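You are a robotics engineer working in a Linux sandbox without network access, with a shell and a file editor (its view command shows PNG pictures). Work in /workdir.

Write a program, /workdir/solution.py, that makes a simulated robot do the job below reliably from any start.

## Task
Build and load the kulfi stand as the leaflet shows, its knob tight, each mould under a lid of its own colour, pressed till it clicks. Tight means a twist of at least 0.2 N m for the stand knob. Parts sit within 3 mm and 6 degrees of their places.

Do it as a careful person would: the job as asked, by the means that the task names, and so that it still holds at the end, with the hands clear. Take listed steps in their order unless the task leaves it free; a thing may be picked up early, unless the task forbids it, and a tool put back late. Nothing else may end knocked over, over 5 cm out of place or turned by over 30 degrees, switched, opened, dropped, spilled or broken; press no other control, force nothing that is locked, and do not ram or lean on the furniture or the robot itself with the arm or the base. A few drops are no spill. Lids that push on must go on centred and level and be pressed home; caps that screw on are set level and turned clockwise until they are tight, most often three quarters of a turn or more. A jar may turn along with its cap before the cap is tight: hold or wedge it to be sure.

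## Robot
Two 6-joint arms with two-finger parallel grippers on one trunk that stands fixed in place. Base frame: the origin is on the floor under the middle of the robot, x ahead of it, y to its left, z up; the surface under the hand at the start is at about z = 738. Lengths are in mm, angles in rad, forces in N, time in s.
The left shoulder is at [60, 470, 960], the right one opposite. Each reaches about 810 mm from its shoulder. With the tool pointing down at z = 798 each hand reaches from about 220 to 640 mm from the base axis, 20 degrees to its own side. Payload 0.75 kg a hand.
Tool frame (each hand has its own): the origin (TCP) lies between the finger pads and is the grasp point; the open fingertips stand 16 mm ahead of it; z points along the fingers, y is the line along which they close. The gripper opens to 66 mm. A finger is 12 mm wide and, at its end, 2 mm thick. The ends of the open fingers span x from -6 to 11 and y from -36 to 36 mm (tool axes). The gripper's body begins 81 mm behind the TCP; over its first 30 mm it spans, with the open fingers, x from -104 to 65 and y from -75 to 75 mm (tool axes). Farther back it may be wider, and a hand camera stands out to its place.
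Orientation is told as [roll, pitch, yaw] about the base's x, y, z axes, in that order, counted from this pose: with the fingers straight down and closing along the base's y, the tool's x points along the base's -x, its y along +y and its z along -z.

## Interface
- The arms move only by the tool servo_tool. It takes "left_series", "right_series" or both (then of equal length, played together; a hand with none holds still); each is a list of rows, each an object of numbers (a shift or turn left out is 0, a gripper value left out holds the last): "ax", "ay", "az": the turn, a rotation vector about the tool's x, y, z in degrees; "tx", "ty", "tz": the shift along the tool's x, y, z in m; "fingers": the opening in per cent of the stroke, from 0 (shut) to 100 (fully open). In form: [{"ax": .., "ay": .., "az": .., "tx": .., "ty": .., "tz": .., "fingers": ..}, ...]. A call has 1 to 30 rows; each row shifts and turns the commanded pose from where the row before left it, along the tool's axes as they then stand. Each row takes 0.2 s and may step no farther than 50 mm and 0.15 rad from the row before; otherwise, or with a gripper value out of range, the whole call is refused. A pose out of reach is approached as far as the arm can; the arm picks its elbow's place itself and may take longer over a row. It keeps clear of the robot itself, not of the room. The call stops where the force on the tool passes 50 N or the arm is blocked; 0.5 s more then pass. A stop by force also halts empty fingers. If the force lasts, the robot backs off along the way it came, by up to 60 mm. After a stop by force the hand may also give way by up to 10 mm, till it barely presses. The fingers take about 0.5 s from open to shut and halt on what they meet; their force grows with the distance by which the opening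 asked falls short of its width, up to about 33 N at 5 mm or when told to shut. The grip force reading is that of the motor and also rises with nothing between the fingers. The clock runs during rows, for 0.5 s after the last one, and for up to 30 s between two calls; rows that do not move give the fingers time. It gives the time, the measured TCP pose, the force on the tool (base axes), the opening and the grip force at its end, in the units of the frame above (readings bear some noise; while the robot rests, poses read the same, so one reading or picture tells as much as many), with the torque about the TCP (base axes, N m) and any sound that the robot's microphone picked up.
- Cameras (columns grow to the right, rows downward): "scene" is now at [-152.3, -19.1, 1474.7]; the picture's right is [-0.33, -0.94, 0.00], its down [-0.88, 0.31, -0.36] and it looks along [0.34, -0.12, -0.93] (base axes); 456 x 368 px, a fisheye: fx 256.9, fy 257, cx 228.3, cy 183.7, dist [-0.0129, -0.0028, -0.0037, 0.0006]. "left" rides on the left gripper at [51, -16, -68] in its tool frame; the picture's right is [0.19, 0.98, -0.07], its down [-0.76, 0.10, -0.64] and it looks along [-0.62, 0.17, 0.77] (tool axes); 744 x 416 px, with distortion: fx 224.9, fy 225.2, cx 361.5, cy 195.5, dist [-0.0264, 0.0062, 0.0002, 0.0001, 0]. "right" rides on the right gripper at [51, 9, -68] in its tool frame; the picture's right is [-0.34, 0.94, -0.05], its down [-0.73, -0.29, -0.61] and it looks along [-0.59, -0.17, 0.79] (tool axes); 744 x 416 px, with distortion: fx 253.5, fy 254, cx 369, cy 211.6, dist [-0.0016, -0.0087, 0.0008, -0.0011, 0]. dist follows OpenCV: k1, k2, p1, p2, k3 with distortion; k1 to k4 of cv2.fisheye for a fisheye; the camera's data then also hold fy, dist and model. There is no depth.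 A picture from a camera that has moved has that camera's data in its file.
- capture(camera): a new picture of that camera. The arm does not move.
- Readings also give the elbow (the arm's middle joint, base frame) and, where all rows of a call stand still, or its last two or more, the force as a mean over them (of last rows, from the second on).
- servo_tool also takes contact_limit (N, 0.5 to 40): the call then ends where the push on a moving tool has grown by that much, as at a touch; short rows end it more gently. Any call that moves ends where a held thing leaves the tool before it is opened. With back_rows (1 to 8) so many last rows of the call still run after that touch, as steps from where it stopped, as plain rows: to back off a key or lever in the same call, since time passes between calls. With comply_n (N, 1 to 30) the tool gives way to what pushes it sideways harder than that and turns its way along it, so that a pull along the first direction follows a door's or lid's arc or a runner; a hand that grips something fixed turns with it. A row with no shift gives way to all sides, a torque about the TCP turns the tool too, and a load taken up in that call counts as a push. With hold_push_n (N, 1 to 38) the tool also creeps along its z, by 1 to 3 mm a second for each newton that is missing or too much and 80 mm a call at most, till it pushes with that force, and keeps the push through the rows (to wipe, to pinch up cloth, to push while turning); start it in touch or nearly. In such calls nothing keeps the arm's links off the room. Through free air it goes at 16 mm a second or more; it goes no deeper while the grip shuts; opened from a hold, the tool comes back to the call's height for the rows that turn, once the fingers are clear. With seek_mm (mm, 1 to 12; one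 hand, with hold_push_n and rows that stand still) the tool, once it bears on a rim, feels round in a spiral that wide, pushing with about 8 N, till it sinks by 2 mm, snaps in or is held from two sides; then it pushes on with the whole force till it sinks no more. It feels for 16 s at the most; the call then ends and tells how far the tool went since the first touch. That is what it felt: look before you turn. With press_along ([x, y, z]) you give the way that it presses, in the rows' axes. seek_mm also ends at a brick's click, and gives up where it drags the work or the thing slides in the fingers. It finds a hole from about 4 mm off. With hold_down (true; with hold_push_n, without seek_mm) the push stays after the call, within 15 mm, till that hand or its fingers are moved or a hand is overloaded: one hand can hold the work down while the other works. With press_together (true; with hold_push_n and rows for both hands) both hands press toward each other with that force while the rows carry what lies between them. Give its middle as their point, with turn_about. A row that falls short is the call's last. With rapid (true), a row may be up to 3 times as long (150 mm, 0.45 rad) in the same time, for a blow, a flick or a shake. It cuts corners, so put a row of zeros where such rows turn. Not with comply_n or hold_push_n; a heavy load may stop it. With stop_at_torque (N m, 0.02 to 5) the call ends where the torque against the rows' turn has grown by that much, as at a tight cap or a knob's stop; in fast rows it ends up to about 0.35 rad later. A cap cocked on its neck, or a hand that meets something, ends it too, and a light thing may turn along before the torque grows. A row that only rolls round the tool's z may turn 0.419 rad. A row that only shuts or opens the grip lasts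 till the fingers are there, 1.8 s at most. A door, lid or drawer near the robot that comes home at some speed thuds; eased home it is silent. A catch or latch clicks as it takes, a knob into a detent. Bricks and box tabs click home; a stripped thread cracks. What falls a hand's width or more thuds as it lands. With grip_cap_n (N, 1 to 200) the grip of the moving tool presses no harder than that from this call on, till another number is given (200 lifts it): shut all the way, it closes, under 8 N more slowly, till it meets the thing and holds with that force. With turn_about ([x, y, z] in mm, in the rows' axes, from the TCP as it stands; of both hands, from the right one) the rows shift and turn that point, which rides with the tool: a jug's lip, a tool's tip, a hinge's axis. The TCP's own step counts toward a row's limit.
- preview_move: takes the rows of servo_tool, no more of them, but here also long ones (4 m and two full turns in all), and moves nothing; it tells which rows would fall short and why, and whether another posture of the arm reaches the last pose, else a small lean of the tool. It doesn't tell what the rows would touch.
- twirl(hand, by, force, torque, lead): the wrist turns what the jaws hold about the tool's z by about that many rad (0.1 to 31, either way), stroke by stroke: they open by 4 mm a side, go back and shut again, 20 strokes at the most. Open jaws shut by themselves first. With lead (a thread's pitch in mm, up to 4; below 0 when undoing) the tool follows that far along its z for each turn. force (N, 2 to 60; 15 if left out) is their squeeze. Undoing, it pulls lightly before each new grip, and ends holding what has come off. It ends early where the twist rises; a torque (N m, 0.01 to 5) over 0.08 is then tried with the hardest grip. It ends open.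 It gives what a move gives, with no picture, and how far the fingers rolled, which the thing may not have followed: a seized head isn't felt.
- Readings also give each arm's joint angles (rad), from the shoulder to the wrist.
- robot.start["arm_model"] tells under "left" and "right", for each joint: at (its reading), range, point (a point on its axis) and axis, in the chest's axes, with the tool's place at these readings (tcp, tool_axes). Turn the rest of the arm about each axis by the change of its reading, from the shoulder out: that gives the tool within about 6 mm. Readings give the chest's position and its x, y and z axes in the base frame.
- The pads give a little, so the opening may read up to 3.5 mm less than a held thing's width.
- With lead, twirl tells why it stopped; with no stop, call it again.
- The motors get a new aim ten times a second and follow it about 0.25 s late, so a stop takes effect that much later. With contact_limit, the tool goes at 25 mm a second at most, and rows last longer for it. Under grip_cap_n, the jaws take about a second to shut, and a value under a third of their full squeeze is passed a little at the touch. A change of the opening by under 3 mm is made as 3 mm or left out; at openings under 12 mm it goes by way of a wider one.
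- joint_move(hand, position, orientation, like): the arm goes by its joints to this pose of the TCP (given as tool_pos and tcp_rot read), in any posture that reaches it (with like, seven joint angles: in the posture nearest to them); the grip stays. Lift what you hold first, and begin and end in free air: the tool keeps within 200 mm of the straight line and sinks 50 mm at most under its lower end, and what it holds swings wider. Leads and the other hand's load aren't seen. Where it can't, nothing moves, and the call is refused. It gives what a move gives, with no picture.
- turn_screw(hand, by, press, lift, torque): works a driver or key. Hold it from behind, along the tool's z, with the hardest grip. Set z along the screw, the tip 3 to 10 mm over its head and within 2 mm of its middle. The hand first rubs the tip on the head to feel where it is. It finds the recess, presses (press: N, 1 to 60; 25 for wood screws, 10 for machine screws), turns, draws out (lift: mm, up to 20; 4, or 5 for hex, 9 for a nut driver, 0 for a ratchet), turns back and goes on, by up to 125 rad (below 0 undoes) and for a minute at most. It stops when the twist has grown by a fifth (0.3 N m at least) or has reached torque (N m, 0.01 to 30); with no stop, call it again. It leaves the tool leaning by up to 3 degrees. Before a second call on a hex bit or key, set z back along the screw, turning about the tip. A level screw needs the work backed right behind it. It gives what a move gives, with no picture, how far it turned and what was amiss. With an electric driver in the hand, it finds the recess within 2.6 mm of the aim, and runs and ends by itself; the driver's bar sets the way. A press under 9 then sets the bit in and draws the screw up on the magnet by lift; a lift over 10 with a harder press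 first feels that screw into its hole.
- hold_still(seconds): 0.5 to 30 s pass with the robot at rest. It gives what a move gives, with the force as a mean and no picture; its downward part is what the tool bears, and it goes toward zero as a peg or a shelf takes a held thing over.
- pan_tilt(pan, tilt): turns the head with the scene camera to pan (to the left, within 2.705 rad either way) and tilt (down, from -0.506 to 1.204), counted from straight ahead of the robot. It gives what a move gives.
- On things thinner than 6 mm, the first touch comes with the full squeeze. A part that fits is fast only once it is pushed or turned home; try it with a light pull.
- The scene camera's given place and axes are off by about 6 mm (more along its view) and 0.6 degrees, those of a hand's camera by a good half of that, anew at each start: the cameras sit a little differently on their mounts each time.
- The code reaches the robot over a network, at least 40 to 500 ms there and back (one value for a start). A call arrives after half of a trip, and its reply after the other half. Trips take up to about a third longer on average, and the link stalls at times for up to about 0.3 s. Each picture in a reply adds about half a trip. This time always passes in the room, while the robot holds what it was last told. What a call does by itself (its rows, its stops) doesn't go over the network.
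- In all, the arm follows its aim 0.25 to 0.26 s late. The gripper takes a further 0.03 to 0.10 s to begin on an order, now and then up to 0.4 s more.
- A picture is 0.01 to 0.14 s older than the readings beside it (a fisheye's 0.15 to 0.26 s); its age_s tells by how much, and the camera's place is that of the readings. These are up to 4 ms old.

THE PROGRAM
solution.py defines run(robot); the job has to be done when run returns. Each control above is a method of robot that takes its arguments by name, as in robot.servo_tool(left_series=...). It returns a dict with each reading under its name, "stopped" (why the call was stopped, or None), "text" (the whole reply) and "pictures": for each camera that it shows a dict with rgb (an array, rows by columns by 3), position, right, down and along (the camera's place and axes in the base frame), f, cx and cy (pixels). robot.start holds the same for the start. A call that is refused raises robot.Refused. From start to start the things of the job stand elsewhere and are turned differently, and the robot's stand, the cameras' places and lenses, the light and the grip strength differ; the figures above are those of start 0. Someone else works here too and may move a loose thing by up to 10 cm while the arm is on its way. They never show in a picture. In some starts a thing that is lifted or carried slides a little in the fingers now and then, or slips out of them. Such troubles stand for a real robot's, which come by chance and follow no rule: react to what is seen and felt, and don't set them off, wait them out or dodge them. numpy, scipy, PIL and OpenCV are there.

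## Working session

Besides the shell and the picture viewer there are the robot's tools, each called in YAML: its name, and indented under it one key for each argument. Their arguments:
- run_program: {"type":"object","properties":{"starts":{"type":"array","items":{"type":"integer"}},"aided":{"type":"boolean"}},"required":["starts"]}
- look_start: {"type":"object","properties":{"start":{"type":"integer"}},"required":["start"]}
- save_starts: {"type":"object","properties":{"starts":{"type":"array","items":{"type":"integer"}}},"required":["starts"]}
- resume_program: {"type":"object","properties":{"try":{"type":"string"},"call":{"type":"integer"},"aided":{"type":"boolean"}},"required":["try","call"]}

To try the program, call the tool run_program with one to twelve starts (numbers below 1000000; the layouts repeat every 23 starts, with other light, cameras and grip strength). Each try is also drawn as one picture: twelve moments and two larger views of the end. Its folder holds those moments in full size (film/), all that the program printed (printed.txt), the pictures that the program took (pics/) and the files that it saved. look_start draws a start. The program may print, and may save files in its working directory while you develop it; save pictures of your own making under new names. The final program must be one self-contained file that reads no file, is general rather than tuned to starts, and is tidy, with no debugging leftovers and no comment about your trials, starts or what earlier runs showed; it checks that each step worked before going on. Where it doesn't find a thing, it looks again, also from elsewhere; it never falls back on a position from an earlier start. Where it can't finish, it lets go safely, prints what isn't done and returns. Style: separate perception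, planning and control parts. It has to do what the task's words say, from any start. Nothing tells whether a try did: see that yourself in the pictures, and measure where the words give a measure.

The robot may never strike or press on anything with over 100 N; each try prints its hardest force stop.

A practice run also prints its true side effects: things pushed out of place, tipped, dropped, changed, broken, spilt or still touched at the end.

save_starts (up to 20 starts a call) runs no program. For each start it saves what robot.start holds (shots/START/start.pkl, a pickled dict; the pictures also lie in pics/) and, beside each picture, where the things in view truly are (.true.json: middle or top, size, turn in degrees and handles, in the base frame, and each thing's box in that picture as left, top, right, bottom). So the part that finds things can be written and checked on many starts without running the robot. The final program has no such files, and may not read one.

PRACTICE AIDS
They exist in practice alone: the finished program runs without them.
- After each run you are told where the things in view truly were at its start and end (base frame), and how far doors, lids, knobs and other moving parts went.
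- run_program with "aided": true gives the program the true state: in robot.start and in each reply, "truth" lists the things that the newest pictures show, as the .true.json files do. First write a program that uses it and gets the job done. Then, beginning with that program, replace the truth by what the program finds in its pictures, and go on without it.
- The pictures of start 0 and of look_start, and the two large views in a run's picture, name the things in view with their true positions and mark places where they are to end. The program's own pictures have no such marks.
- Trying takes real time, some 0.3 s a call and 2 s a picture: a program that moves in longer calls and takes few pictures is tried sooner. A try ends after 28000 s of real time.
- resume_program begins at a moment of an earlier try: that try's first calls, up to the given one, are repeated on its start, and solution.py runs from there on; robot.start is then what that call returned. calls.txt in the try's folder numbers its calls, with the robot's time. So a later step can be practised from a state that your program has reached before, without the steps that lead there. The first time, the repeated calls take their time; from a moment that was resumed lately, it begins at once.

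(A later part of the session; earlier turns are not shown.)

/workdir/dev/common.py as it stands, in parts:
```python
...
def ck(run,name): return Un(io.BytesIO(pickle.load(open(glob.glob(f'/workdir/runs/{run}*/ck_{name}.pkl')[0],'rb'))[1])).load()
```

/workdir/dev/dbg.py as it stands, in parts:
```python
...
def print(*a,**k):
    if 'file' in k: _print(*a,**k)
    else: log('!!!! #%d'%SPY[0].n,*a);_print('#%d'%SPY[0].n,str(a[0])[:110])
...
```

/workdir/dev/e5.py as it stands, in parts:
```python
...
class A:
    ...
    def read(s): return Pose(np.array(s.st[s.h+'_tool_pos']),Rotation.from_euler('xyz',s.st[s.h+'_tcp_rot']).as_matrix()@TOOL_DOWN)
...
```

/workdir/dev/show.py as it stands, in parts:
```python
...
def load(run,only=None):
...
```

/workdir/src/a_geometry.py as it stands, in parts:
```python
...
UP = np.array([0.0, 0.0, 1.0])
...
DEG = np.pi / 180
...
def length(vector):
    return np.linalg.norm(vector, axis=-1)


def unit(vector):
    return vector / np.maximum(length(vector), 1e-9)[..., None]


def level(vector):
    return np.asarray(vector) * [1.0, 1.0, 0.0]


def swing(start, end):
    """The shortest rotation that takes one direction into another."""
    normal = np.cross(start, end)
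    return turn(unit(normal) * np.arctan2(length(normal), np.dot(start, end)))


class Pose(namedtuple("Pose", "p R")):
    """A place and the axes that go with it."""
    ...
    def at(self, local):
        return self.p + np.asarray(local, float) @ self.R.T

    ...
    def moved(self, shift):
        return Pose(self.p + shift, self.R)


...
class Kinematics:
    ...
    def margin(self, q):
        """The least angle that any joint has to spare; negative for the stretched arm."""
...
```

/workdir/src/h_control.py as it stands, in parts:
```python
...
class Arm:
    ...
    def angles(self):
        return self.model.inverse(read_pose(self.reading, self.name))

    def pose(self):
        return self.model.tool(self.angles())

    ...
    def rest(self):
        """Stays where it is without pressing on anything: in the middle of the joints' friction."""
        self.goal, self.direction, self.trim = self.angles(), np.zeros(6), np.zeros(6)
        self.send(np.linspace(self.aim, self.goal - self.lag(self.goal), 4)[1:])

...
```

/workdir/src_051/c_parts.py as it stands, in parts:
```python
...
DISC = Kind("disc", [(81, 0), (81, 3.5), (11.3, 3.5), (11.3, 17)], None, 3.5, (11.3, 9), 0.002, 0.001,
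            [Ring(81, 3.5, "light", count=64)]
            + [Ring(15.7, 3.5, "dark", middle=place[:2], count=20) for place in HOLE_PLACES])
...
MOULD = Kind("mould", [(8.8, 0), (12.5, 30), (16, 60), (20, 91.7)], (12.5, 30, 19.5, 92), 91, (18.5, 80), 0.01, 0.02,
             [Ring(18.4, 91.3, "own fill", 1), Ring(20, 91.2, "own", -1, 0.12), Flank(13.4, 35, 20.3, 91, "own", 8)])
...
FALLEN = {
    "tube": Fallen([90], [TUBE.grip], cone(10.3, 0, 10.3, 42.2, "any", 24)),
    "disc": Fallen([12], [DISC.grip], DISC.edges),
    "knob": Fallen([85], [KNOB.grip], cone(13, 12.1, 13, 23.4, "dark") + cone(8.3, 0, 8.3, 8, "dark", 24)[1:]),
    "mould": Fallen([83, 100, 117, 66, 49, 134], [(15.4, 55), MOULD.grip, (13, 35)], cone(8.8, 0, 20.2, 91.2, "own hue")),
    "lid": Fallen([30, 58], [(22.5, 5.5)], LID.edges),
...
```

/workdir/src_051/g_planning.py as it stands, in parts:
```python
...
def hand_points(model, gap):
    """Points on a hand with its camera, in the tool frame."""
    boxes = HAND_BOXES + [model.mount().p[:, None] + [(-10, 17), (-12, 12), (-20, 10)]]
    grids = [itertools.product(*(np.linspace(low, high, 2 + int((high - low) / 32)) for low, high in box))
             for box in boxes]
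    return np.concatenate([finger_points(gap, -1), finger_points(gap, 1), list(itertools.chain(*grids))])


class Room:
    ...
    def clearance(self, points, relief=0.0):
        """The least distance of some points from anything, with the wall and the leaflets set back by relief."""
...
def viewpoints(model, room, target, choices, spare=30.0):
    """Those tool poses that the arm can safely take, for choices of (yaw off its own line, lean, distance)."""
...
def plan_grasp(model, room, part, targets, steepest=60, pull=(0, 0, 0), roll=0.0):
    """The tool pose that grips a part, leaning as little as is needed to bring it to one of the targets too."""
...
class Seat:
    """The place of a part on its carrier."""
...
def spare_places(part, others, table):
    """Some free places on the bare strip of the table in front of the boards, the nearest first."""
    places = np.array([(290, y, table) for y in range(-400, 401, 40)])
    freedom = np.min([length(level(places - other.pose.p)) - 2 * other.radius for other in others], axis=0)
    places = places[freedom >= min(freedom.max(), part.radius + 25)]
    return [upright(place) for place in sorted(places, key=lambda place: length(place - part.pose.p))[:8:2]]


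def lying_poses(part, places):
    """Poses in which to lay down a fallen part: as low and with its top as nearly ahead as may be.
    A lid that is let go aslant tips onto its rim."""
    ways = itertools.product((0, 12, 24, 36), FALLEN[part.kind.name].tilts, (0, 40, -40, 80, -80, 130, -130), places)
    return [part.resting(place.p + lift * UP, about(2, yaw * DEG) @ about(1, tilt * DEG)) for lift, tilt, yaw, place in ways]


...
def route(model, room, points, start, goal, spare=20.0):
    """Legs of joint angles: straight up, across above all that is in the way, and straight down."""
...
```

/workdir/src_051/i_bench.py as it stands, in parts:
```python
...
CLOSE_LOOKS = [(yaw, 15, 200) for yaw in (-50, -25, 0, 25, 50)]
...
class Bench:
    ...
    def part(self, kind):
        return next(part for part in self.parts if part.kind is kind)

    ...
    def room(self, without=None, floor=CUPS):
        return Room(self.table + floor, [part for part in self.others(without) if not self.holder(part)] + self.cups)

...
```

View /workdir/v/a.png

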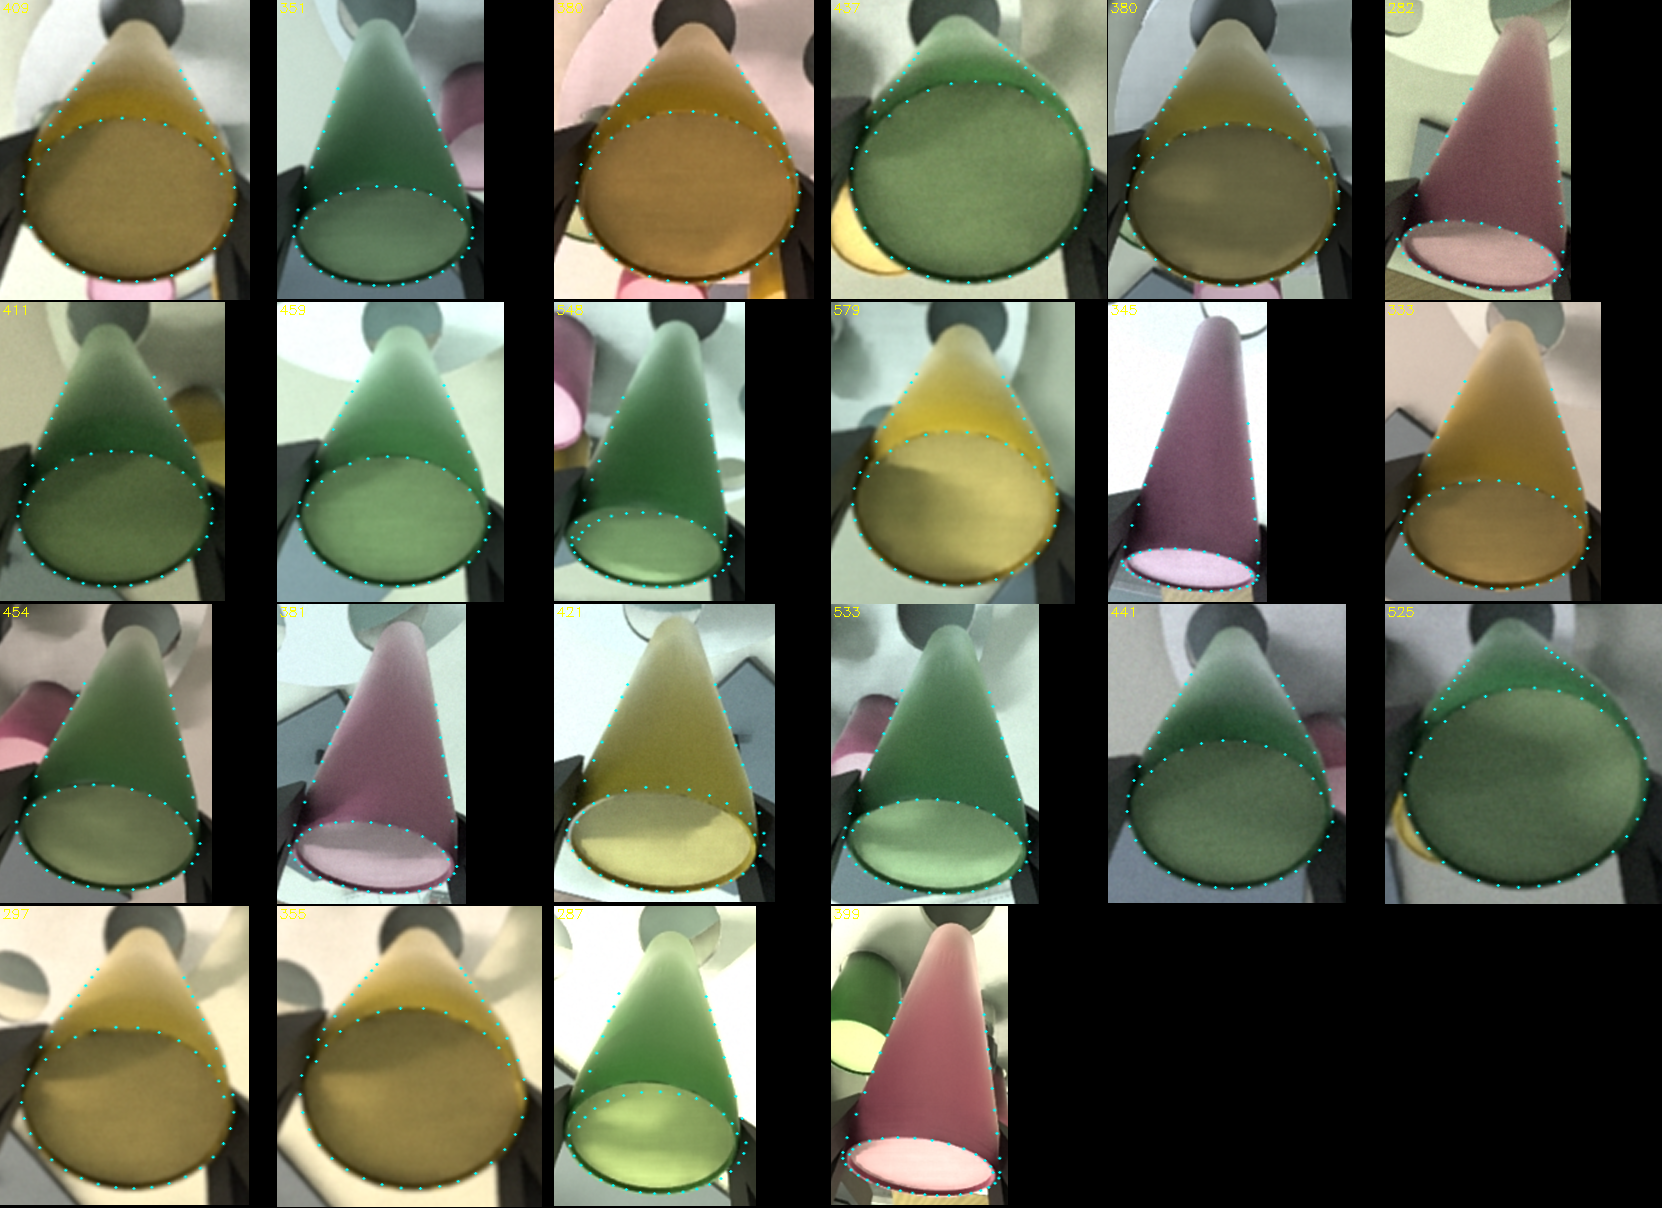

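```bash
cd /workdir/dev && cat sub.py && cat ../src/a_geometry.py | sed -n 75,170p && cat > t44.py <<'E'
from show import *
job,_=ck('052_start186','4');b=job.bench
m=min((p for p in b.parts if p.kind is MOULD),key=lambda p:length(p.pose.p-[600,334,742]))
ax=unit(np.array([-8.3*DEG,56.1*DEG,0.12]));m.pose=Pose(np.array([340.9,281,739.9]),swing(UP,ax))
arm=b.left
for part_grip in [m.kind.grip]:
    m.grip=part_grip
    seat=Seat(m,b.part(DISC),job.holes[0])
    g=plan_grasp(arm.model,b.room(m,0),m,[seat.rest()],60);print('direct',g)
lying=lying_poses(m,b.spare_places(m))
for m.grip in FALLEN['mould'].grips:
    g=plan_grasp(arm.model,b.room(m,0),m,lying,150);print(m.grip,g and (g.p,g.R[:,2],arm.model.angles(g)))
    if g:
        pre=g.moved(50*(UP-level(g.R[:,2])));print(' pre',pre.p,arm.model.angles(pre),arm.model.margin(arm.model.angles(pre)))
        for h in range(0,300,50): print('  clear',h,b.room().clearance(pre.moved(h*UP).at(hand_points(arm.model,66))))
        for st in viewpoints(arm.model,b.room(),m.pose.p+91*UP,CLOSE_LOOKS):
            print('  route',route(arm.model,b.room(),hand_points(arm.model,66),st,pre) is not None)
E
python t44.py
```

```text
def sub(f,a,b):
    import glob;f=glob.glob('/workdir/src/%s*'%f)[0] if len(f)==1 else f
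    s=open(f).read();assert s.count(a)==1,(f,a,s.count(a));open(f,'w').write(s.replace(a,b,1))
def cut(f,a,b,new):
    import glob;f=glob.glob('/workdir/src/%s*'%f)[0] if len(f)==1 else f
    s=open(f).read();i=s.index(a);j=s.index(b,i+1) if b else len(s);open(f,'w').write(s[:i]+new+s[j:])

class Pose(namedtuple("Pose", "p R")):
    """A place and the axes that go with it."""

    def __matmul__(self, other):
        return Pose(self.at(other.p), self.R @ other.R)

    def at(self, local):
        return self.p + np.asarray(local, float) @ self.R.T

    def local(self, point):
        return (np.asarray(point, float) - self.p) @ self.R

    def inverse(self):
        return Pose(-self.p @ self.R, self.R.T)

    def moved(self, shift):
        return Pose(self.p + shift, self.R)


def upright(point, yaw=0.0):
    return Pose(np.array(point, float), about(2, yaw))


def tool_axes(yaw, lean=0.0):
    """Fingers down with a level closing line, leaning so that their tips point toward yaw."""
    return about(2, yaw) @ about(1, -lean) @ TOOL_DOWN


class Kinematics:
    """A six-joint arm with a spherical wrist, measured off the robot's own arm model."""

    MOVING = [0, 1, 3, 4, 5, 6]
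    ELBOW_BEND = 0.44       # the least at which the readings can be trusted
    ELBOW_OUT = 0.22        # the most that the upper arm may lean sideways, where there may be a wall
    WRIST_BEND = 0.33       # the least that keeps the forearm from spinning

    def __init__(self, model, chest):
        points = np.array(model["point"]) + chest
        mirror = np.sign(model["axis"][0][2])
        self.signs = np.array([mirror, 1, 1, mirror, 1, mirror])
        self.limits = np.array(model["range"])[self.MOVING]
        self.shoulder = points[1]
        angles = self.joints(model["at"])
        self.upper = (points[3] - points[1]) @ about(2, angles[0]) @ about(1, angles[1]) * [1, 0, 1]
        self.fore = length(points[5] - points[3])
        self.hand = length(np.array(model["tcp"]) + chest - points[5])

    def joints(self, reading):
        return np.array(reading)[self.MOVING] * self.signs

    def chain(self, q):
        """Tool pose, joint axes and points on them, for one set of angles or a stack of them."""
        waist = about(2, q[..., 0])
        upper = waist @ about(1, q[..., 1])
        fore = upper @ about(1, q[..., 2])
        rolled = fore @ about(2, q[..., 3])
        tool = rolled @ about(1, q[..., 4]) @ about(2, q[..., 5])
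        elbow = self.shoulder + upper @ self.upper
        wrist = elbow + fore[..., 2] * self.fore
        shoulder = np.broadcast_to(self.shoulder, elbow.shape)
        axes = [waist[..., 2], waist[..., 1], waist[..., 1], fore[..., 2], rolled[..., 1], tool[..., 2]]
        points = [shoulder, shoulder, elbow, wrist, wrist, wrist]
        return Pose(wrist + tool[..., 2] * self.hand, tool), np.stack(axes, -2), np.stack(points, -2)

    def forward(self, q):
        return self.chain(q)[0]

    def jacobian(self, q, point):
        """Shift of a point on the tool (three rows) and the tool's turn (three rows) by joint."""
        _, axes, points = self.chain(q)
        return np.concatenate([np.cross(axes, point[..., None, :] - points), axes], -1).swapaxes(-1, -2)

    def inverse(self, pose, bend=0.3):
        """Elbow-up joint angles for a tool pose; out of reach, those of the arm stretched up to a bend."""
        wrist = pose.p - pose.R[:, 2] * self.hand - self.shoulder
        upper = length(self.upper)
        span = min(length(wrist), (upper + self.fore) * np.cos(bend / 2))
        slope = np.arctan2(length(wrist[:2]), wrist[2])
        rise = np.arccos(np.clip((upper**2 + span**2 - self.fore**2) / (2 * upper * span), -1, 1))
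        fall = np.arccos(np.clip((self.fore**2 + span**2 - upper**2) / (2 * self.fore * span), -1, 1))
        waist = bearing(wrist)
        shoulder = slope - rise - np.arctan2(self.upper[0], self.upper[2])
        rest = (about(2, waist) @ about(1, slope + fall)).T @ pose.R
        return np.array([waist, shoulder, slope + fall - shoulder, np.arctan2(rest[1, 2], rest[0, 2]),
                         np.arccos(np.clip(rest[2, 2], -1, 1)), np.arctan2(rest[2, 1], -rest[2, 0])])

    def margin(self, q):
        """The least angle that any joint has to spare; negative for the stretched arm."""
        low, high = (self.limits + [0.04, -0.04]).T
        low[2] = np.arctan2(self.upper[0], self.upper[2]) + self.ELBOW_BEND
        low[3], high[3], low[4] = -2.2, 2.2, self.WRIST_BEND
        outward = np.sign(self.shoulder[1]) * np.sin(q[0]) * np.sin(q[1])
        return min((q - low).min(), (high - q).min(), 3 * (self.ELBOW_OUT - outward))


direct Pose(p=array([327.08, 373.69, 757.75]), R=array([[ 0.09, -0.99,  0.11],
       [-0.72, -0.14, -0.67],
       [ 0.68, -0.02, -0.73]]))
(15.4, 55) (array([331.88, 340.59, 759.66]), array([ 0.02, -0.05, -1.  ]), array([-0.43,  0.34,  2.32, -0.03,  0.5 , -2.05]))
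 pre [330.71 343.13 809.66] [-0.42  0.18  2.31 -0.01  0.67 -2.06] 0.3367044395730096
  clear 0 20.06801825758498
  clear 50 58.6256258341042
  clear 100 73.56641806015455
  clear 150 108.0098596637647
  clear 200 133.64070015295766
  clear 250 133.64070015295766
  route True
  route True
  route True
  route True
  route True
(18.5, 80) (array([327.17, 372.97, 758.65]), array([ 0.1 , -0.61, -0.79]), array([ 0.08,  0.44,  2.47, -1.29,  0.73, -0.35]))
 pre [322.1  403.4  808.65] [ 0.2   0.23  2.49 -0.99  0.83 -0.59] 0.5015329497754328
  clear 0 14.26107264659936
  clear 50 14.26107264659936
  clear 100 14.26107264659936
  clear 150 14.26107264659936
  clear 200 14.26107264659936
  clear 250 14.26107264659936
  route True
  route True
  route True
  route True
  route True
(13, 35) (array([333.92, 327.5 , 752.09]), array([ 0.11, -0.67, -0.73]), array([-0.05,  0.51,  2.44, -1.51,  0.77, -0.25]))
 pre [328.41 361.21 802.09] [ 0.08  0.3   2.49 -1.21  0.84 -0.48] 0.5069862454362137
  clear 0 15.525418000399668
  clear 50 43.30330700423292
  clear 100 43.30330700423292
  clear 150 43.30330700423292
  clear 200 43.30330700423292
  clear 250 43.30330700423292
  route True
  route True
  route True
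  route True
  route True
```

```bash
cd /workdir/dev && cat t11.py; grep -l "has_fallen\|lying_poses" t*.py; sed -n '/===== 15/,$p' ../runs/052_start187/out.txt | cut -c1-170 | grep -v "sup 0.[0-3]"
```

```text
from common import *
import json
for s in map(int,sys.argv[1:]):
    st=pickle.load(open(f'/workdir/shots/{s}/start.pkl','rb'))
    T=[t for t in json.load(open(glob.glob(f'/workdir/shots/{s}/pics/*scene.true.json')[0]))['things'] if 'board' not in t['name']]
    L,R=ArmModel(st,'left'),ArmModel(st,'right');P=true_parts(T);g=lambda k:next(p for p in P if p.kind is k);base=g(BASE);z=base.pose.p[2];S=Stand(base)
    oth=lambda *q:[p for p in P if p not in q]
    lean=lambda G:'--' if G is None else '%d'%round(np.arcsin(-G.R[2,0])/DEG)
    pl=stand_place(L,R,S,oth(base),14);way=pl.p-base.pose.p;m=min((L,R),key=lambda m:length(m.shoulder-base.pose.p))
    out=[s,'u%.2f'%base.scale,pl.p[:2],lean(plan_grasp(m,Room(z,oth(base)),base,[pl],pull=unit(way)))];S.pose=pl
    def do(seat,m):
        G=plan_grasp(m,Room(z,oth(seat.part)),seat.part,[seat.rest()],seat.fitting.steepest);o=lean(G)
        if G is None: o+='(%s)'%lean(plan_grasp(m,Room(z,oth(seat.part)),seat.part,spare_places(seat.part,oth(seat.part),z)[:1]))
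        else:
            c=Room(z,oth(seat.part)).clearance(G.at(hand_points(m,opening(seat.part))))
            if c<5: o+='c%.0f'%c
            w=G.at(hand_points(m,66))[:,1].max()
            if w>565: o+='w%.0f'%w
            if not route(m,Room(z+CUPS,P),hand_points(m,66),Pose(np.array([400,np.sign(m.shoulder[1])*250,950.]),TOOL_DOWN),G.moved(-50*G.R[:,2])): o+='NOWAY'
        seat.part.pose=seat.rest();S.parts.append(seat.part);return o
    out+=['|']+[do(Seat(g(k),base),R) for k in (TUBE,DISC,KNOB)]
    near=lambda k,c:min((p for p in oth(*S.parts) if p.kind is k and p.colour==c),key=lambda p:length(p.pose.p-L.shoulder))
    first=[lean(plan_grasp(L,Room(z,oth(p)),p,[Seat(p,g(DISC),loading_holes(g(DISC),L)[0]).rest()])) for p in (near(MOULD,c) for c in COLOURS)]
    out+=['|',*first,'|']+[do(Seat(near(MOULD,c),g(DISC),h),L) for c,h in zip(COLOURS*2,loading_holes(g(DISC),L))]
    out+=['|']+[do(Seat(near(LID,m.colour),m),L) for m in S.parts[4:10]]
    print(*out,flush=True)
t34.py
t35.py
t44.py
===== 15 yellow lid t=1352
  fit recognise yellow lid [653, 656] sup 1.00 seen 1.00 p [477.7 156.1 747.4] d [-0.9  0.   0.1] ax [ 1.8 -1.7]
  fit recognise yellow lid [653, 656] sup 0.49 seen 0.49 p [434.9  52.4 748.4] d [-1.2 -1.7  1.1] ax [  7.6 -10.8]
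  fit recognise yellow lid [659] sup 0.89 seen 1.00 p [476.9 156.5 749.4] d [-0.9  0.4  2. ] ax [ 6.4 -4.7]
  fit recognise yellow lid [653, 656, 659] sup 0.93 seen 1.00 p [477.6 156.1 747.5] d [ 0.8 -1.  -2. ] ax [ 2.2 -2. ]
  settle #663 tries 3 [-0.3  -0.58  0.43] trim [ 1. -0.  0. -1.  4.  4.]
  take l 6 calls #665 [477.6 156.1 747.5] gap 12.9 M -0.00 Fz 4 lean 3 T None
  fit find_hold yellow lid [668] sup 0.96 seen 0.69 p [407.2  71.7 870.8] d [-0.2  0.4 -0.4] ax [-0.   0.2]
  fit recognise stand [668] sup 0.60 seen 0.39 p [308.8  10.9 743.2] d [-1.3 -0.1  0. ] ax [-0. -0.]
  fit recognise yellow mould [668] sup 0.84 seen 0.96 p [354.3  56.3 749.7] d [-1.   0.3 -0. ] ax [0.1 0.6]
  settle #672 tries 2 [ 0.51 -0.71  3.21] trim [-1.  3. -2.  1.  3. -0.]
   peck #673 [358.8  60.6 849.3] gap 12.9 M -0.02 Fz 7
  settle #676 tries 2 [ 0.94 -0.74  4.15] trim [-1.  3. -4.  3.  4. -0.]
   peck #677 [354.7  57.8 847.5] gap 12.9 M -0.01 Fz 6
  settle #679 tries 1 [ 0.45 -0.69  4.6 ] trim [-1.  3. -4.  3.  4. -0.]
   peck #680 [353.8  59.9 842.8] gap 12.9 M 0.00 Fz 4
  enter l 10 calls #680 [353.8  59.9 842.8] gap 12.9 M 0.00 Fz 4 to [354.5  57.4 848.8]
  lower l 1 calls #681 [355.5  57.4 843.5] gap 12.9 M 0.01 Fz 4 to [353.8  59.8 841.5]
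   peck #683 [355.1  57.2 843.4] gap 12.9 M 0.00 Fz 4
   push #684 [355.2  57.5 842.7] gap 12.9 M 0.03 Fz 11 drift [ 1.4 -2.3  1.2]
   push #685 [353.9  59.4 842.1] gap 12.9 M -0.05 Fz 17 drift [ 0.1 -0.5  0.7]
   push #686 [352.8  60.4 842.3] gap 12.9 M -0.04 Fz 17 drift [-1.   0.5  0.9]
   push #687 [352.5  60.6 842.1] gap 12.9 M -0.04 Fz 19 drift [-1.3  0.7  0.7]
   push #688 [351.8  61.1 842.2] gap 12.9 M -0.00 Fz 22 drift [-2.   1.3  0.7]
   push #689 [351.8  61.1 842.1] gap 12.9 M -0.02 Fz 22 drift [-2.   1.3  0.6]
   #690 servo_tool: heard: snap
   push #690 [351.8  60.8 841.1] gap 12.9 M -0.01 Fz 25 drift [-2.1  0.9 -0.4]
  press l 9 calls #690 [351.8  60.8 841.1] gap 12.9 M -0.01 Fz 25
  fit recognise stand [695] sup 0.77 seen 0.34 p [310.   10.5 743.2] d [-1.3 -0.4  0. ] ax [-0.  -0.1]
  fit recognise yellow lid [695] sup 0.72 seen 1.00 p [354.1  57.5 841.7] d [-0.7  0.5 -1. ] ax [0.  0.2]
  done None None
!!!! #695 ALL DONE
END t=1447 real 1343
```

```bash
cd /workdir/dev && grep -n "=====\|!!!!" ../runs/052_start187/out.txt; sed -n '/===== 10/,/===== 12/p' ../runs/052_start187/out.txt | cut -c1-170 | grep -v "sup 0.[0-3]" | grep -v settle; ls ../runs/052_start187/film
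```

```text
3:===== 1 tube t=104
34:===== 2 disc t=296
54:===== 3 knob t=361
100:===== 4 green mould t=598
116:===== 5 pink mould t=658
132:===== 6 yellow mould t=714
148:===== 7 green mould t=774
164:===== 8 pink mould t=830
180:===== 9 yellow mould t=885
194:!!!! #437 Fitting the yellow mould: it does not show on its seat.
203:===== 10 green lid t=965
235:===== 11 pink lid t=1047
264:===== 12 yellow lid t=1123
294:===== 13 green lid t=1195
323:===== 14 pink lid t=1272
354:===== 15 yellow lid t=1352
386:!!!! #695 ALL DONE
===== 10 green lid t=965
  fit recognise green lid [452, 455] sup 0.88 seen 1.00 p [422.5 391.  739.7] d [-0.3 -0.2  0.8] ax [1.9 3.8]
  fit recognise green lid [458] sup 0.92 seen 1.00 p [423.3 391.7 737.7] d [ 0.8  0.8 -2. ] ax [ 0.1 -0.6]
  fit recognise green lid [452, 455, 458] sup 0.81 seen 1.00 p [422.8 391.  739.3] d [-0.5 -0.7  1.6] ax [1.4 2.8]
  take l 5 calls #463 [422.8 391.  739.3] gap 12.9 M 0.08 Fz 6 lean 6 T None
  fit find_hold green lid [466] sup 0.80 seen 0.69 p [341.1 -50.9 870. ] d [-0.1 -0.7 -0.5] ax [ 0.2 -0.2]
  fit recognise stand [466] sup 0.75 seen 0.23 p [308.4  11.3 743.2] d [-0.6  0.6  0. ] ax [-0.  0.]
  fit recognise green mould [466] sup 0.69 seen 0.96 p [371.8  -4.5 751. ] d [-0.5 -2.   0. ] ax [-2.1  1.8]
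   peck #470 [371.7   2.2 848.1] gap 12.9 M 0.01 Fz 2
   peck #476 [368.2   0.4 843.2] gap 12.9 M 0.04 Fz 4
  enter l 8 calls #476 [368.2   0.4 843.2] gap 12.9 M 0.04 Fz 4 to [368.2  -1.4 850. ]
  lower l 1 calls #477 [369.3  -0.9 843. ] gap 12.9 M -0.00 Fz 0 to [368.4   0.2 842.1]
   peck #479 [369.9  -0.3 842.2] gap 12.9 M -0.02 Fz 4
   push #480 [369.9   0.  842. ] gap 12.9 M -0.01 Fz 13 drift [ 1.5 -0.2 -0.1]
   push #481 [369.    1.  841.9] gap 12.9 M 0.01 Fz 15 drift [ 0.6  0.8 -0.2]
   push #482 [368.7   1.2 841.8] gap 12.9 M -0.01 Fz 15 drift [ 0.2  1.  -0.3]
   push #483 [368.1   1.9 841.8] gap 12.9 M -0.07 Fz 13 drift [-0.3  1.7 -0.2]
   push #484 [368.    2.1 841.7] gap 12.9 M -0.01 Fz 18 drift [-0.5  1.9 -0.3]
   push #485 [367.4   2.7 841.4] gap 12.9 M -0.06 Fz 23 drift [-1.   2.5 -0.7]
   push #486 [366.6   3.9 841.3] gap 12.9 M 0.02 Fz 24 drift [-1.8  3.8 -0.8]
   #487 servo_tool: heard: snap
   push #487 [366.7   4.1 840. ] gap 12.9 M -0.04 Fz 29 drift [-1.8  4.  -2.1]
  press l 10 calls #487 [366.7   4.1 840. ] gap 12.9 M -0.04 Fz 29
  fit recognise stand [492] sup 0.77 seen 0.26 p [309.3  11.4 743.2] d [0.9 0.1 0. ] ax [ 0. -0.]
  fit recognise green lid [492] sup 0.78 seen 0.89 p [372.1  -2.3 838.3] d [ 2.2 -1.6 -5.6] ax [ 0.3 -0.1]
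  done None None
CK 11 492 t=935
===== 11 pink lid t=1047
  fit recognise pink lid [495, 498] sup 1.00 seen 1.00 p [424.8 222.5 747.9] d [0.7 0.2 0.2] ax [1.3 0.3]
  fit recognise pink lid [501] sup 0.97 seen 1.00 p [424.3 222.4 748.8] d [-0.6 -0.1  0.9] ax [1.1 0.1]
  fit recognise pink lid [495, 498, 501] sup 0.99 seen 1.00 p [424.8 222.5 747.9] d [ 0.5  0.1 -0.9] ax [1.2 0.2]
  take l 5 calls #506 [424.8 222.5 747.9] gap 12.9 M 0.05 Fz 5 lean 14 T None
  fit find_hold pink lid [509] sup 0.92 seen 0.69 p [290.7 -90.5 870.8] d [ 0.4 -0.7 -0.8] ax [-0.1  0.1]
  fit recognise stand [509] sup 0.63 seen 0.25 p [308.2  13.  743.2] d [-1.2  1.6  0. ] ax [-0.  -0.1]
  fit recognise pink mould [509] sup 0.81 seen 0.96 p [326.2 -50.2 750.4] d [-1.8 -0.7  0. ] ax [1.4 0.6]
   peck #513 [332.8 -46.2 848.4] gap 12.9 M 0.00 Fz 3
   peck #519 [329.4 -48.2 842.8] gap 12.9 M -0.03 Fz 5
  enter l 8 calls #519 [329.4 -48.2 842.8] gap 12.9 M -0.03 Fz 5 to [328.5 -49.2 849.4]
  lower l 1 calls #520 [330.6 -50.2 843. ] gap 12.9 M 0.04 Fz 0 to [329.2 -48.3 842.4]
   peck #522 [329.7 -49.9 842.4] gap 12.9 M -0.02 Fz 1
   push #523 [329.5 -49.3 842. ] gap 12.9 M 0.03 Fz 7 drift [ 0.2 -1.  -0.4]
   push #524 [329.5 -48.5 842.1] gap 12.9 M 0.03 Fz 12 drift [ 0.3 -0.2 -0.3]
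   push #525 [328.9 -47.9 842.2] gap 12.9 M 0.04 Fz 16 drift [-0.3  0.3 -0.2]
   push #526 [328.3 -45.4 841.5] gap 12.9 M 0.01 Fz 21 drift [-0.9  2.9 -0.9]
   #527 servo_tool: heard: snap
   push #527 [328.2 -45.2 841. ] gap 12.9 M -0.05 Fz 17 drift [-1.   3.1 -1.4]
  press l 7 calls #527 [328.2 -45.2 841. ] gap 12.9 M -0.05 Fz 17
  fit recognise stand [532] sup 0.76 seen 0.12 p [309.1  12.8 743.2] d [ 0.9 -0.2  0. ] ax [-0.   0.1]
  fit recognise pink lid [532] sup 0.86 seen 1.00 p [330.1 -49.6 840.2] d [ 0.8 -1.3 -3.2] ax [-0.   0.4]
  done None None
CK 12 532 t=1014
===== 12 yellow lid t=1123
00_0s.png
01_38s.png
02_90s.png
03_147s.png
04_225s.png
05_354s.png
06_489s.png
07_752s.png
08_881s.png
09_1030s.png
10_1272s.png
11_1447s.png
```

```bash
cd /workdir/dev && cat > t45.py <<'E'
from show import *
import os
for run in sorted(os.listdir('/workdir/runs')):
    f=f'/workdir/runs/{run}/views.pkl'
    if run[:3]<'030' or not os.path.exists(f): continue
    R,M=pickle.load(open(f,'rb'))
    if not R or not R[-1].get('truth'): continue
    last={}
    for r in R:
        for t in r['truth'] or []: last[t['name'],t.get('id')]=t
    T=R[-1]['truth'];base=[t for t in T if t['name'].endswith('disc')]
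    if not base: continue
    c=np.array(base[0]['centre'])
    print(run,[(t['tilt'],round(length(np.array(t['centre'])[:2]-c[:2]),1)) for t in T if t['name'].endswith('mould') and length(np.array(t['centre'])[:2]-c[:2])<80])
print(T[0],T[-1])
E
python t45.py; sed -n '/===== 4/,/===== 5/p' ../runs/052_start187/out.txt | cut -c1-170
```

```text
030_start100 [(0, np.float64(61.3))]
030_start101 [(0, np.float64(58.3)), (0, np.float64(58.0)), (0, np.float64(57.3)), (0, np.float64(57.5)), (0, np.float64(58.0)), (0, np.float64(57.3))]
030_start102 [(0, np.float64(63.5))]
030_start103 [(0, np.float64(61.8)), (0, np.float64(62.8)), (19, np.float64(62.6)), (0, np.float64(63.7)), (0, np.float64(62.6)), (0, np.float64(62.6))]
030_start105 [(0, np.float64(60.8)), (0, np.float64(60.9)), (0, np.float64(60.2)), (0, np.float64(61.0)), (1, np.float64(59.9)), (0, np.float64(62.2))]
030_start18 [(0, np.float64(66.5)), (0, np.float64(66.2)), (0, np.float64(65.6)), (0, np.float64(65.9)), (0, np.float64(66.2)), (0, np.float64(65.6))]
031_start101 [(0, np.float64(58.3)), (0, np.float64(58.0)), (0, np.float64(57.3)), (0, np.float64(57.5)), (0, np.float64(58.0)), (0, np.float64(57.3))]
032_start106 [(0, np.float64(64.4)), (0, np.float64(65.2))]
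032_start107 []
032_start108 [(0, np.float64(66.8)), (0, np.float64(64.8)), (0, np.float64(66.3)), (0, np.float64(67.6)), (0, np.float64(67.6)), (0, np.float64(66.9))]
032_start109 [(0, np.float64(65.9)), (0, np.float64(65.1)), (0, np.float64(64.1)), (0, np.float64(65.2)), (0, np.float64(64.5)), (0, np.float64(65.1))]
032_start111 [(0, np.float64(62.0)), (0, np.float64(60.5)), (0, np.float64(61.3)), (0, np.float64(63.0)), (0, np.float64(62.2)), (0, np.float64(63.5))]
032_start112 [(0, np.float64(64.7)), (0, np.float64(64.6)), (0, np.float64(63.7)), (0, np.float64(65.3)), (0, np.float64(64.9)), (0, np.float64(64.6))]
033_start107 []
034_start113 []
034_start114 [(0, np.float64(60.0)), (0, np.float64(60.0)), (0, np.float64(61.1)), (1, np.float64(61.8)), (0, np.float64(60.0)), (0, np.float64(61.9))]
034_start115 []
034_start116 [(0, np.float64(58.5)), (0, np.float64(58.1)), (0, np.float64(57.7)), (0, np.float64(58.2)), (1, np.float64(58.1)), (0, np.float64(58.6))]
034_start117 [(0, np.float64(61.8))]
034_start118 []
035_start116 []
036_start119 [(0, np.float64(58.7)), (0, np.float64(58.7)), (0, np.float64(59.2)), (1, np.float64(60.1)), (0, np.float64(61.1)), (0, np.float64(60.4))]
036_start120 [(0, np.float64(61.8)), (0, np.float64(60.0)), (0, np.float64(59.2)), (0, np.float64(59.5)), (0, np.float64(62.0)), (0, np.float64(61.1))]
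036_start121 [(0, np.float64(63.7)), (0, np.float64(62.4)), (0, np.float64(62.6)), (0, np.float64(62.3)), (0, np.float64(64.2)), (0, np.float64(63.6))]
036_start122 []
036_start127 []
036_start140 [(0, np.float64(60.2)), (0, np.float64(62.4)), (0, np.float64(61.7)), (0, np.float64(62.2)), (0, np.float64(61.0)), (0, np.float64(61.4))]
037_start140 []
039_start110 []
039_start118 []
039_start122 []
039_start127 []
045_start169 [(0, np.float64(61.1)), (0, np.float64(62.3)), (0, np.float64(61.0)), (0, np.float64(61.4)), (7, np.float64(61.4)), (0, np.float64(62.0))]
045_start170 [(0, np.float64(57.6)), (0, np.float64(58.1)), (0, np.float64(57.1)), (0, np.float64(57.9)), (0, np.float64(58.8)), (0, np.float64(58.1))]
045_start171 []
045_start172 [(0, np.float64(63.1)), (0, np.float64(61.6)), (0, np.float64(61.3)), (0, np.float64(62.0)), (0, np.float64(63.3)), (0, np.float64(63.5))]
045_start174 [(0, np.float64(60.6)), (0, np.float64(61.5)), (0, np.float64(60.9)), (0, np.float64(60.0)), (0, np.float64(60.5)), (0, np.float64(61.5))]
045_start175 []
{'name': 'kulfi stand base', 'centre': [322.0, 25.0, 777.0], 'size': [177.0, 177.0, 86.0], 'yaw': -96.0, 'tilt': 0, 'foot_top_z': [733.0, 820.0]} {'name': 'pink mould lid', 'centre': [410.0, 340.0, 753.0], 'size': [50.0, 50.0, 22.0], 'yaw': 5.0, 'tilt': 0, 'foot_top_z': [742.0, 764.0]}
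===== 4 green mould t=598
  fit recognise green mould [273, 276] sup 0.97 seen 1.00 p [610.4 355.6 746.5] d [-0.1 -0.2  1.2] ax [0.7 0.2]
  fit recognise green mould [273, 276] sup 0.20 seen 0.30 p [588.9 264.6 754.5] d [-6.7 13.7  9.1] ax [0.6 0.2]
  fit recognise green mould [273, 276] sup 0.17 seen 0.88 p [659.  306.3 744.1] d [ 0.9 -2.1 -1.2] ax [0.5 0.3]
  fit recognise green mould [279] sup 0.88 seen 1.00 p [610.  355.6 746.1] d [-0.4 -0.  -0.4] ax [1.1 0.2]
  fit recognise green mould [273, 276, 279] sup 0.94 seen 1.00 p [610.1 355.7 746.4] d [ 0.1 -0.6  0.3] ax [0.9 0.2]
  settle #281 tries 1 [ 0.07 -0.39  0.45] trim [0. 0. 0. 0. 0. 0.]
  take l 4 calls #283 [610.1 355.7 746.4] gap 41.4 M 0.08 Fz 4 lean 14 T None
  fit find_hold green mould [287] sup 0.61 seen 0.78 p [361.8  -0.3 817.1] d [-5.1  0.6 -4.9] ax [ 4.4 -0.4]
  fit recognise stand [287] sup 0.55 seen 0.24 p [308.   14.7 742.6] d [ 0.1 -0.   0. ] ax [0. 0.]
  settle #288 tries 1 [ 0.35 -0.33  2.77] trim [0. 0. 0. 0. 0. 0.]
  lower l 5 calls #293 [370.7  -0.9 751.1] gap 41.4 M 0.02 Fz 11 to [369.6   0.3 751.5]
  fit recognise stand [298] sup 0.48 seen 0.21 p [305.4  13.5 742.6] d [-2.7 -1.2  0. ] ax [-0.  0.]
  fit recognise green mould [298] sup 0.71 seen 0.96 p [371.6  -0.7 750.4] d [ 3.3 -1.  -1.1] ax [-2.   0.6]
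  done None None
CK 5 298 t=592
===== 5 pink mould t=658
```

```bash
cd /workdir/dev && cat > t46.py <<'E'
from show import *
import re,os
D=[]
for run in sorted(os.listdir('/workdir/runs')):
    if run[:3] not in('036','040','041','045','050','051','052') or not os.path.exists(f'/workdir/runs/{run}/views.pkl'): continue
    L=open(f'/workdir/runs/{run}/out.txt').read().split('\n');a=[];b=[];s=[]
    for i,l in enumerate(L):
        m=re.match(r'  fit recognise (\w+) mould \[(\d+)\] sup (\S+) seen \S+ p \[(.*?)\] d \[(.*?)\] ax \[(.*?)\]',l)
        if m and 'recognise stand' in L[i-1]:
            t=length(np.array(m[6].split(),float));sup=float(L[i-1].split('sup ')[1].split()[0])
            if 'find_hold' in L[i-2]: b.append(t)
            else: a.append(t);s.append(sup)
    print(run,np.round(a,1),np.round(b,1),np.round(s,2))
E
python t46.py
```

```text
036_start119 [2.2 0.4 0.4 0.9 0.7 0.5] [3.  0.4 0.2 1.2 0.4 0.4] [0.6  0.64 0.77 0.92 0.84 0.79]
036_start120 [0.4 0.1 0.5 0.6 0.4 0.4] [0.1 0.9 0.8 1.4 0.1 0.6] [0.87 0.75 0.79 0.86 0.87 0.71]
036_start121 [0.3 0.8 0.7 0.6 0.3 0.2] [0.1 0.7 0.2 0.4 0.3 0.2] [0.95 0.78 0.8  0.9  0.84 0.8 ]
036_start122 [] [] []
036_start127 [] [] []
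036_start140 [0.1 0.3 0.4 0.5 0.2 0.4] [0.6 0.6 1.6 1.  1.  0.2] [0.77 0.84 0.6  0.8  0.77 0.69]
040_start141 [0.8 0.9 1.3 0.4 0.4 1.2] [0.8 0.6 1.4 1.3 0.7 1.5] [0.72 0.64 0.82 0.77 0.8  0.8 ]
040_start145 [] [] []
040_start150 [0.6 0.3 0.4 0.6 0.6 0.6] [0.4 0.6 0.6 0.2 0.8 0.5] [0.76 0.79 0.87 0.94 0.84 0.79]
040_start156 [1.1 0.8 0.6 0.7 0.7 0.5] [1.2 1.2 0.9 0.6 0.5 0.4] [0.89 0.78 0.82 0.9  0.76 0.79]
040_start157 [0.3 0.5 0.7 0.6 0.5 0.6] [0.6 0.7 0.9 0.1 0.4 0.3] [0.87 0.86 0.9  0.93 0.85 0.91]
040_start163 [0.2 0.5 0.8 0.2 0.2 0.4] [0.3 0.9 0.8 0.2 0.6 0.1] [0.71 0.14 0.76 0.61 0.83 0.71]
041_start142 [0.4 0.4 0.5 0.2 0.1 0.7] [0.4 1.  0.6 0.8 0.3 0.7] [0.84 0.75 0.85 0.86 0.82 0.83]
041_start143 [0.5 0.3 0.7 0.7 0.1 0.2] [0.6 0.7 0.7 0.3 0.4 0.2] [0.88 0.9  0.86 0.83 0.88 0.84]
041_start144 [0.6 0.8 0.9 1.1 0.4 1.1] [0.4 1.  0.9 1.1 0.3 0.5] [0.89 0.76 0.84 0.88 0.79 0.78]
041_start161 [0.7 0.8 0.5 0.3 0.6 0.7] [0.8 0.8 0.6 0.9 0.4 0.3] [0.88 0.8  0.9  0.93 0.8  0.8 ]
041_start162 [0.6 0.4 0.2 0.5 0.5 0.4] [0.3 0.5 0.4 0.4 0.2 0.6] [0.6  0.71 0.83 0.83 0.8  0.74]
041_start168 [0.5 0.2] [] [0.73 0.83]
045_start169 [0.2 0.3 0.4 0.4 0.2 0.5] [0.2 0.1 0.2] [0.63 0.78 0.88 0.8  0.74 0.76]
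045_start170 [0.4 0.4 0.9 0.4 0.7 0.7] [0.4 0.9 1.2 0.6 0.6 0.8 0.7] [0.76 0.9  0.8  0.86 0.87 0.8 ]
045_start171 [] [] []
045_start172 [0.1 0.1 0.5 0.1 0.9 0.7] [0.8 0.6 1.  0.6 1.1 1.8 0.5] [0.88 0.75 0.78 0.68 0.69 0.77]
045_start174 [1.  0.5 0.6 0.6 0.3 0.4] [0.7 0.9 0.7 0.9 0.3 0.8] [0.85 0.88 0.8  0.82 0.88 0.79]
045_start175 [] [] []
050_start192 [0.6 0.1 0.3 0.3 0.1 0.1] [0.3 0.4 0.9 0.2 0.4 0.2] [0.41 0.61 0.82 0.75 0.73 0.79]
050_start193 [0.7 0.1 0.4 0.4 0.3 1. ] [0.6 0.4 0.4 0.3 0.4 1.1] [0.88 0.82 0.83 0.83 0.84 0.77]
050_start194 [0.7 0.7 0.8 0.1 0.6 1. ] [0.2 1.1 0.7 0.2 0.4 0.9] [0.72 0.79 0.82 0.75 0.83 0.77]
050_start195 [0.7 0.6 0.9 0.8 0.5 0.5] [1.2 0.4 1.5 0.3 0.8 0.3] [0.94 0.87 0.9  0.89 0.74 0.82]
050_start197 [1.3 0.4 0.6 0.9 0.3 1. ] [0.5 1.3 0.8 1.3 0.4 0.9] [0.71 0.69 0.68 0.77 0.76 0.74]
050_start198 [] [] []
051_start199 [0.4 0.4 0.5 0.4 0.6] [1.1 0.4 0.8 1.  0.2 0.4] [0.67 0.85 0.79 0.88 0.84]
051_start200 [0.2 0.5 0.3 0.5 0.8] [0.8 0.1 0.4 0.9 0.3 1. ] [0.67 0.81 0.88 0.87 0.79]
051_start201 [0.1 0.7 0.4 0.5 0.6] [0.4 0.6 0.4 1.  0.2 0.7] [0.61 0.64 0.79 0.82 0.69]
051_start204 [0.2 0.6 0.1 0.6 0.2] [0.6 0.  1.1 0.4 0.6 0.5] [0.95 0.96 0.87 0.88 0.97]
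051_start205 [0.9 0.2 0.2 0.4 1.3] [2.2 0.8 0.5 0.1 1.  0.7] [0.92 0.82 0.85 0.82 0.94]
051_start206 [0.3 0.3 0.6 0.5 0.3] [0.3 0.7 0.7 0.7 0.4 0.1] [0.89 0.86 0.91 0.89 0.96]
052_start184 [0.3 0.2 0.4 0.7 0.2 0.4] [0.6 0.5 0.6 1.1 0.6 0.1] [0.61 0.63 0.78 0.82 0.81 0.74]
052_start185 [0.3 3.6 0.6 1.1 0.6 0.3] [0.1 3.4 0.9 0.6 0.3 0.3] [0.91 0.9  0.8  0.9  0.76 0.77]
052_start186 [] [] []
052_start187 [2.1 0.8 1.2 0.9 0.5 0.9] [2.8 1.5 0.9 0.6 0.6 0.6] [0.48 0.62 0.64 0.76 0.73 0.71]
052_start196 [0.5 0.6 0.4 0.7 0.6 0.4] [0.1 0.7 0.3 0.2 0.1 0.7] [0.82 0.75 0.81 0.92 0.84 0.79]
052_start221 [0.6 0.4 0.2 0.3 0.5 0.6] [1.1 0.9 0.9 1.3 0.9 0.9] [0.83 0.72 0.87 0.86 0.88 0.89]
```

```bash
cd /workdir && python dev/show.py 052_start187 744 2 287f 298f 466f 492f
```

```text
(no output)
```

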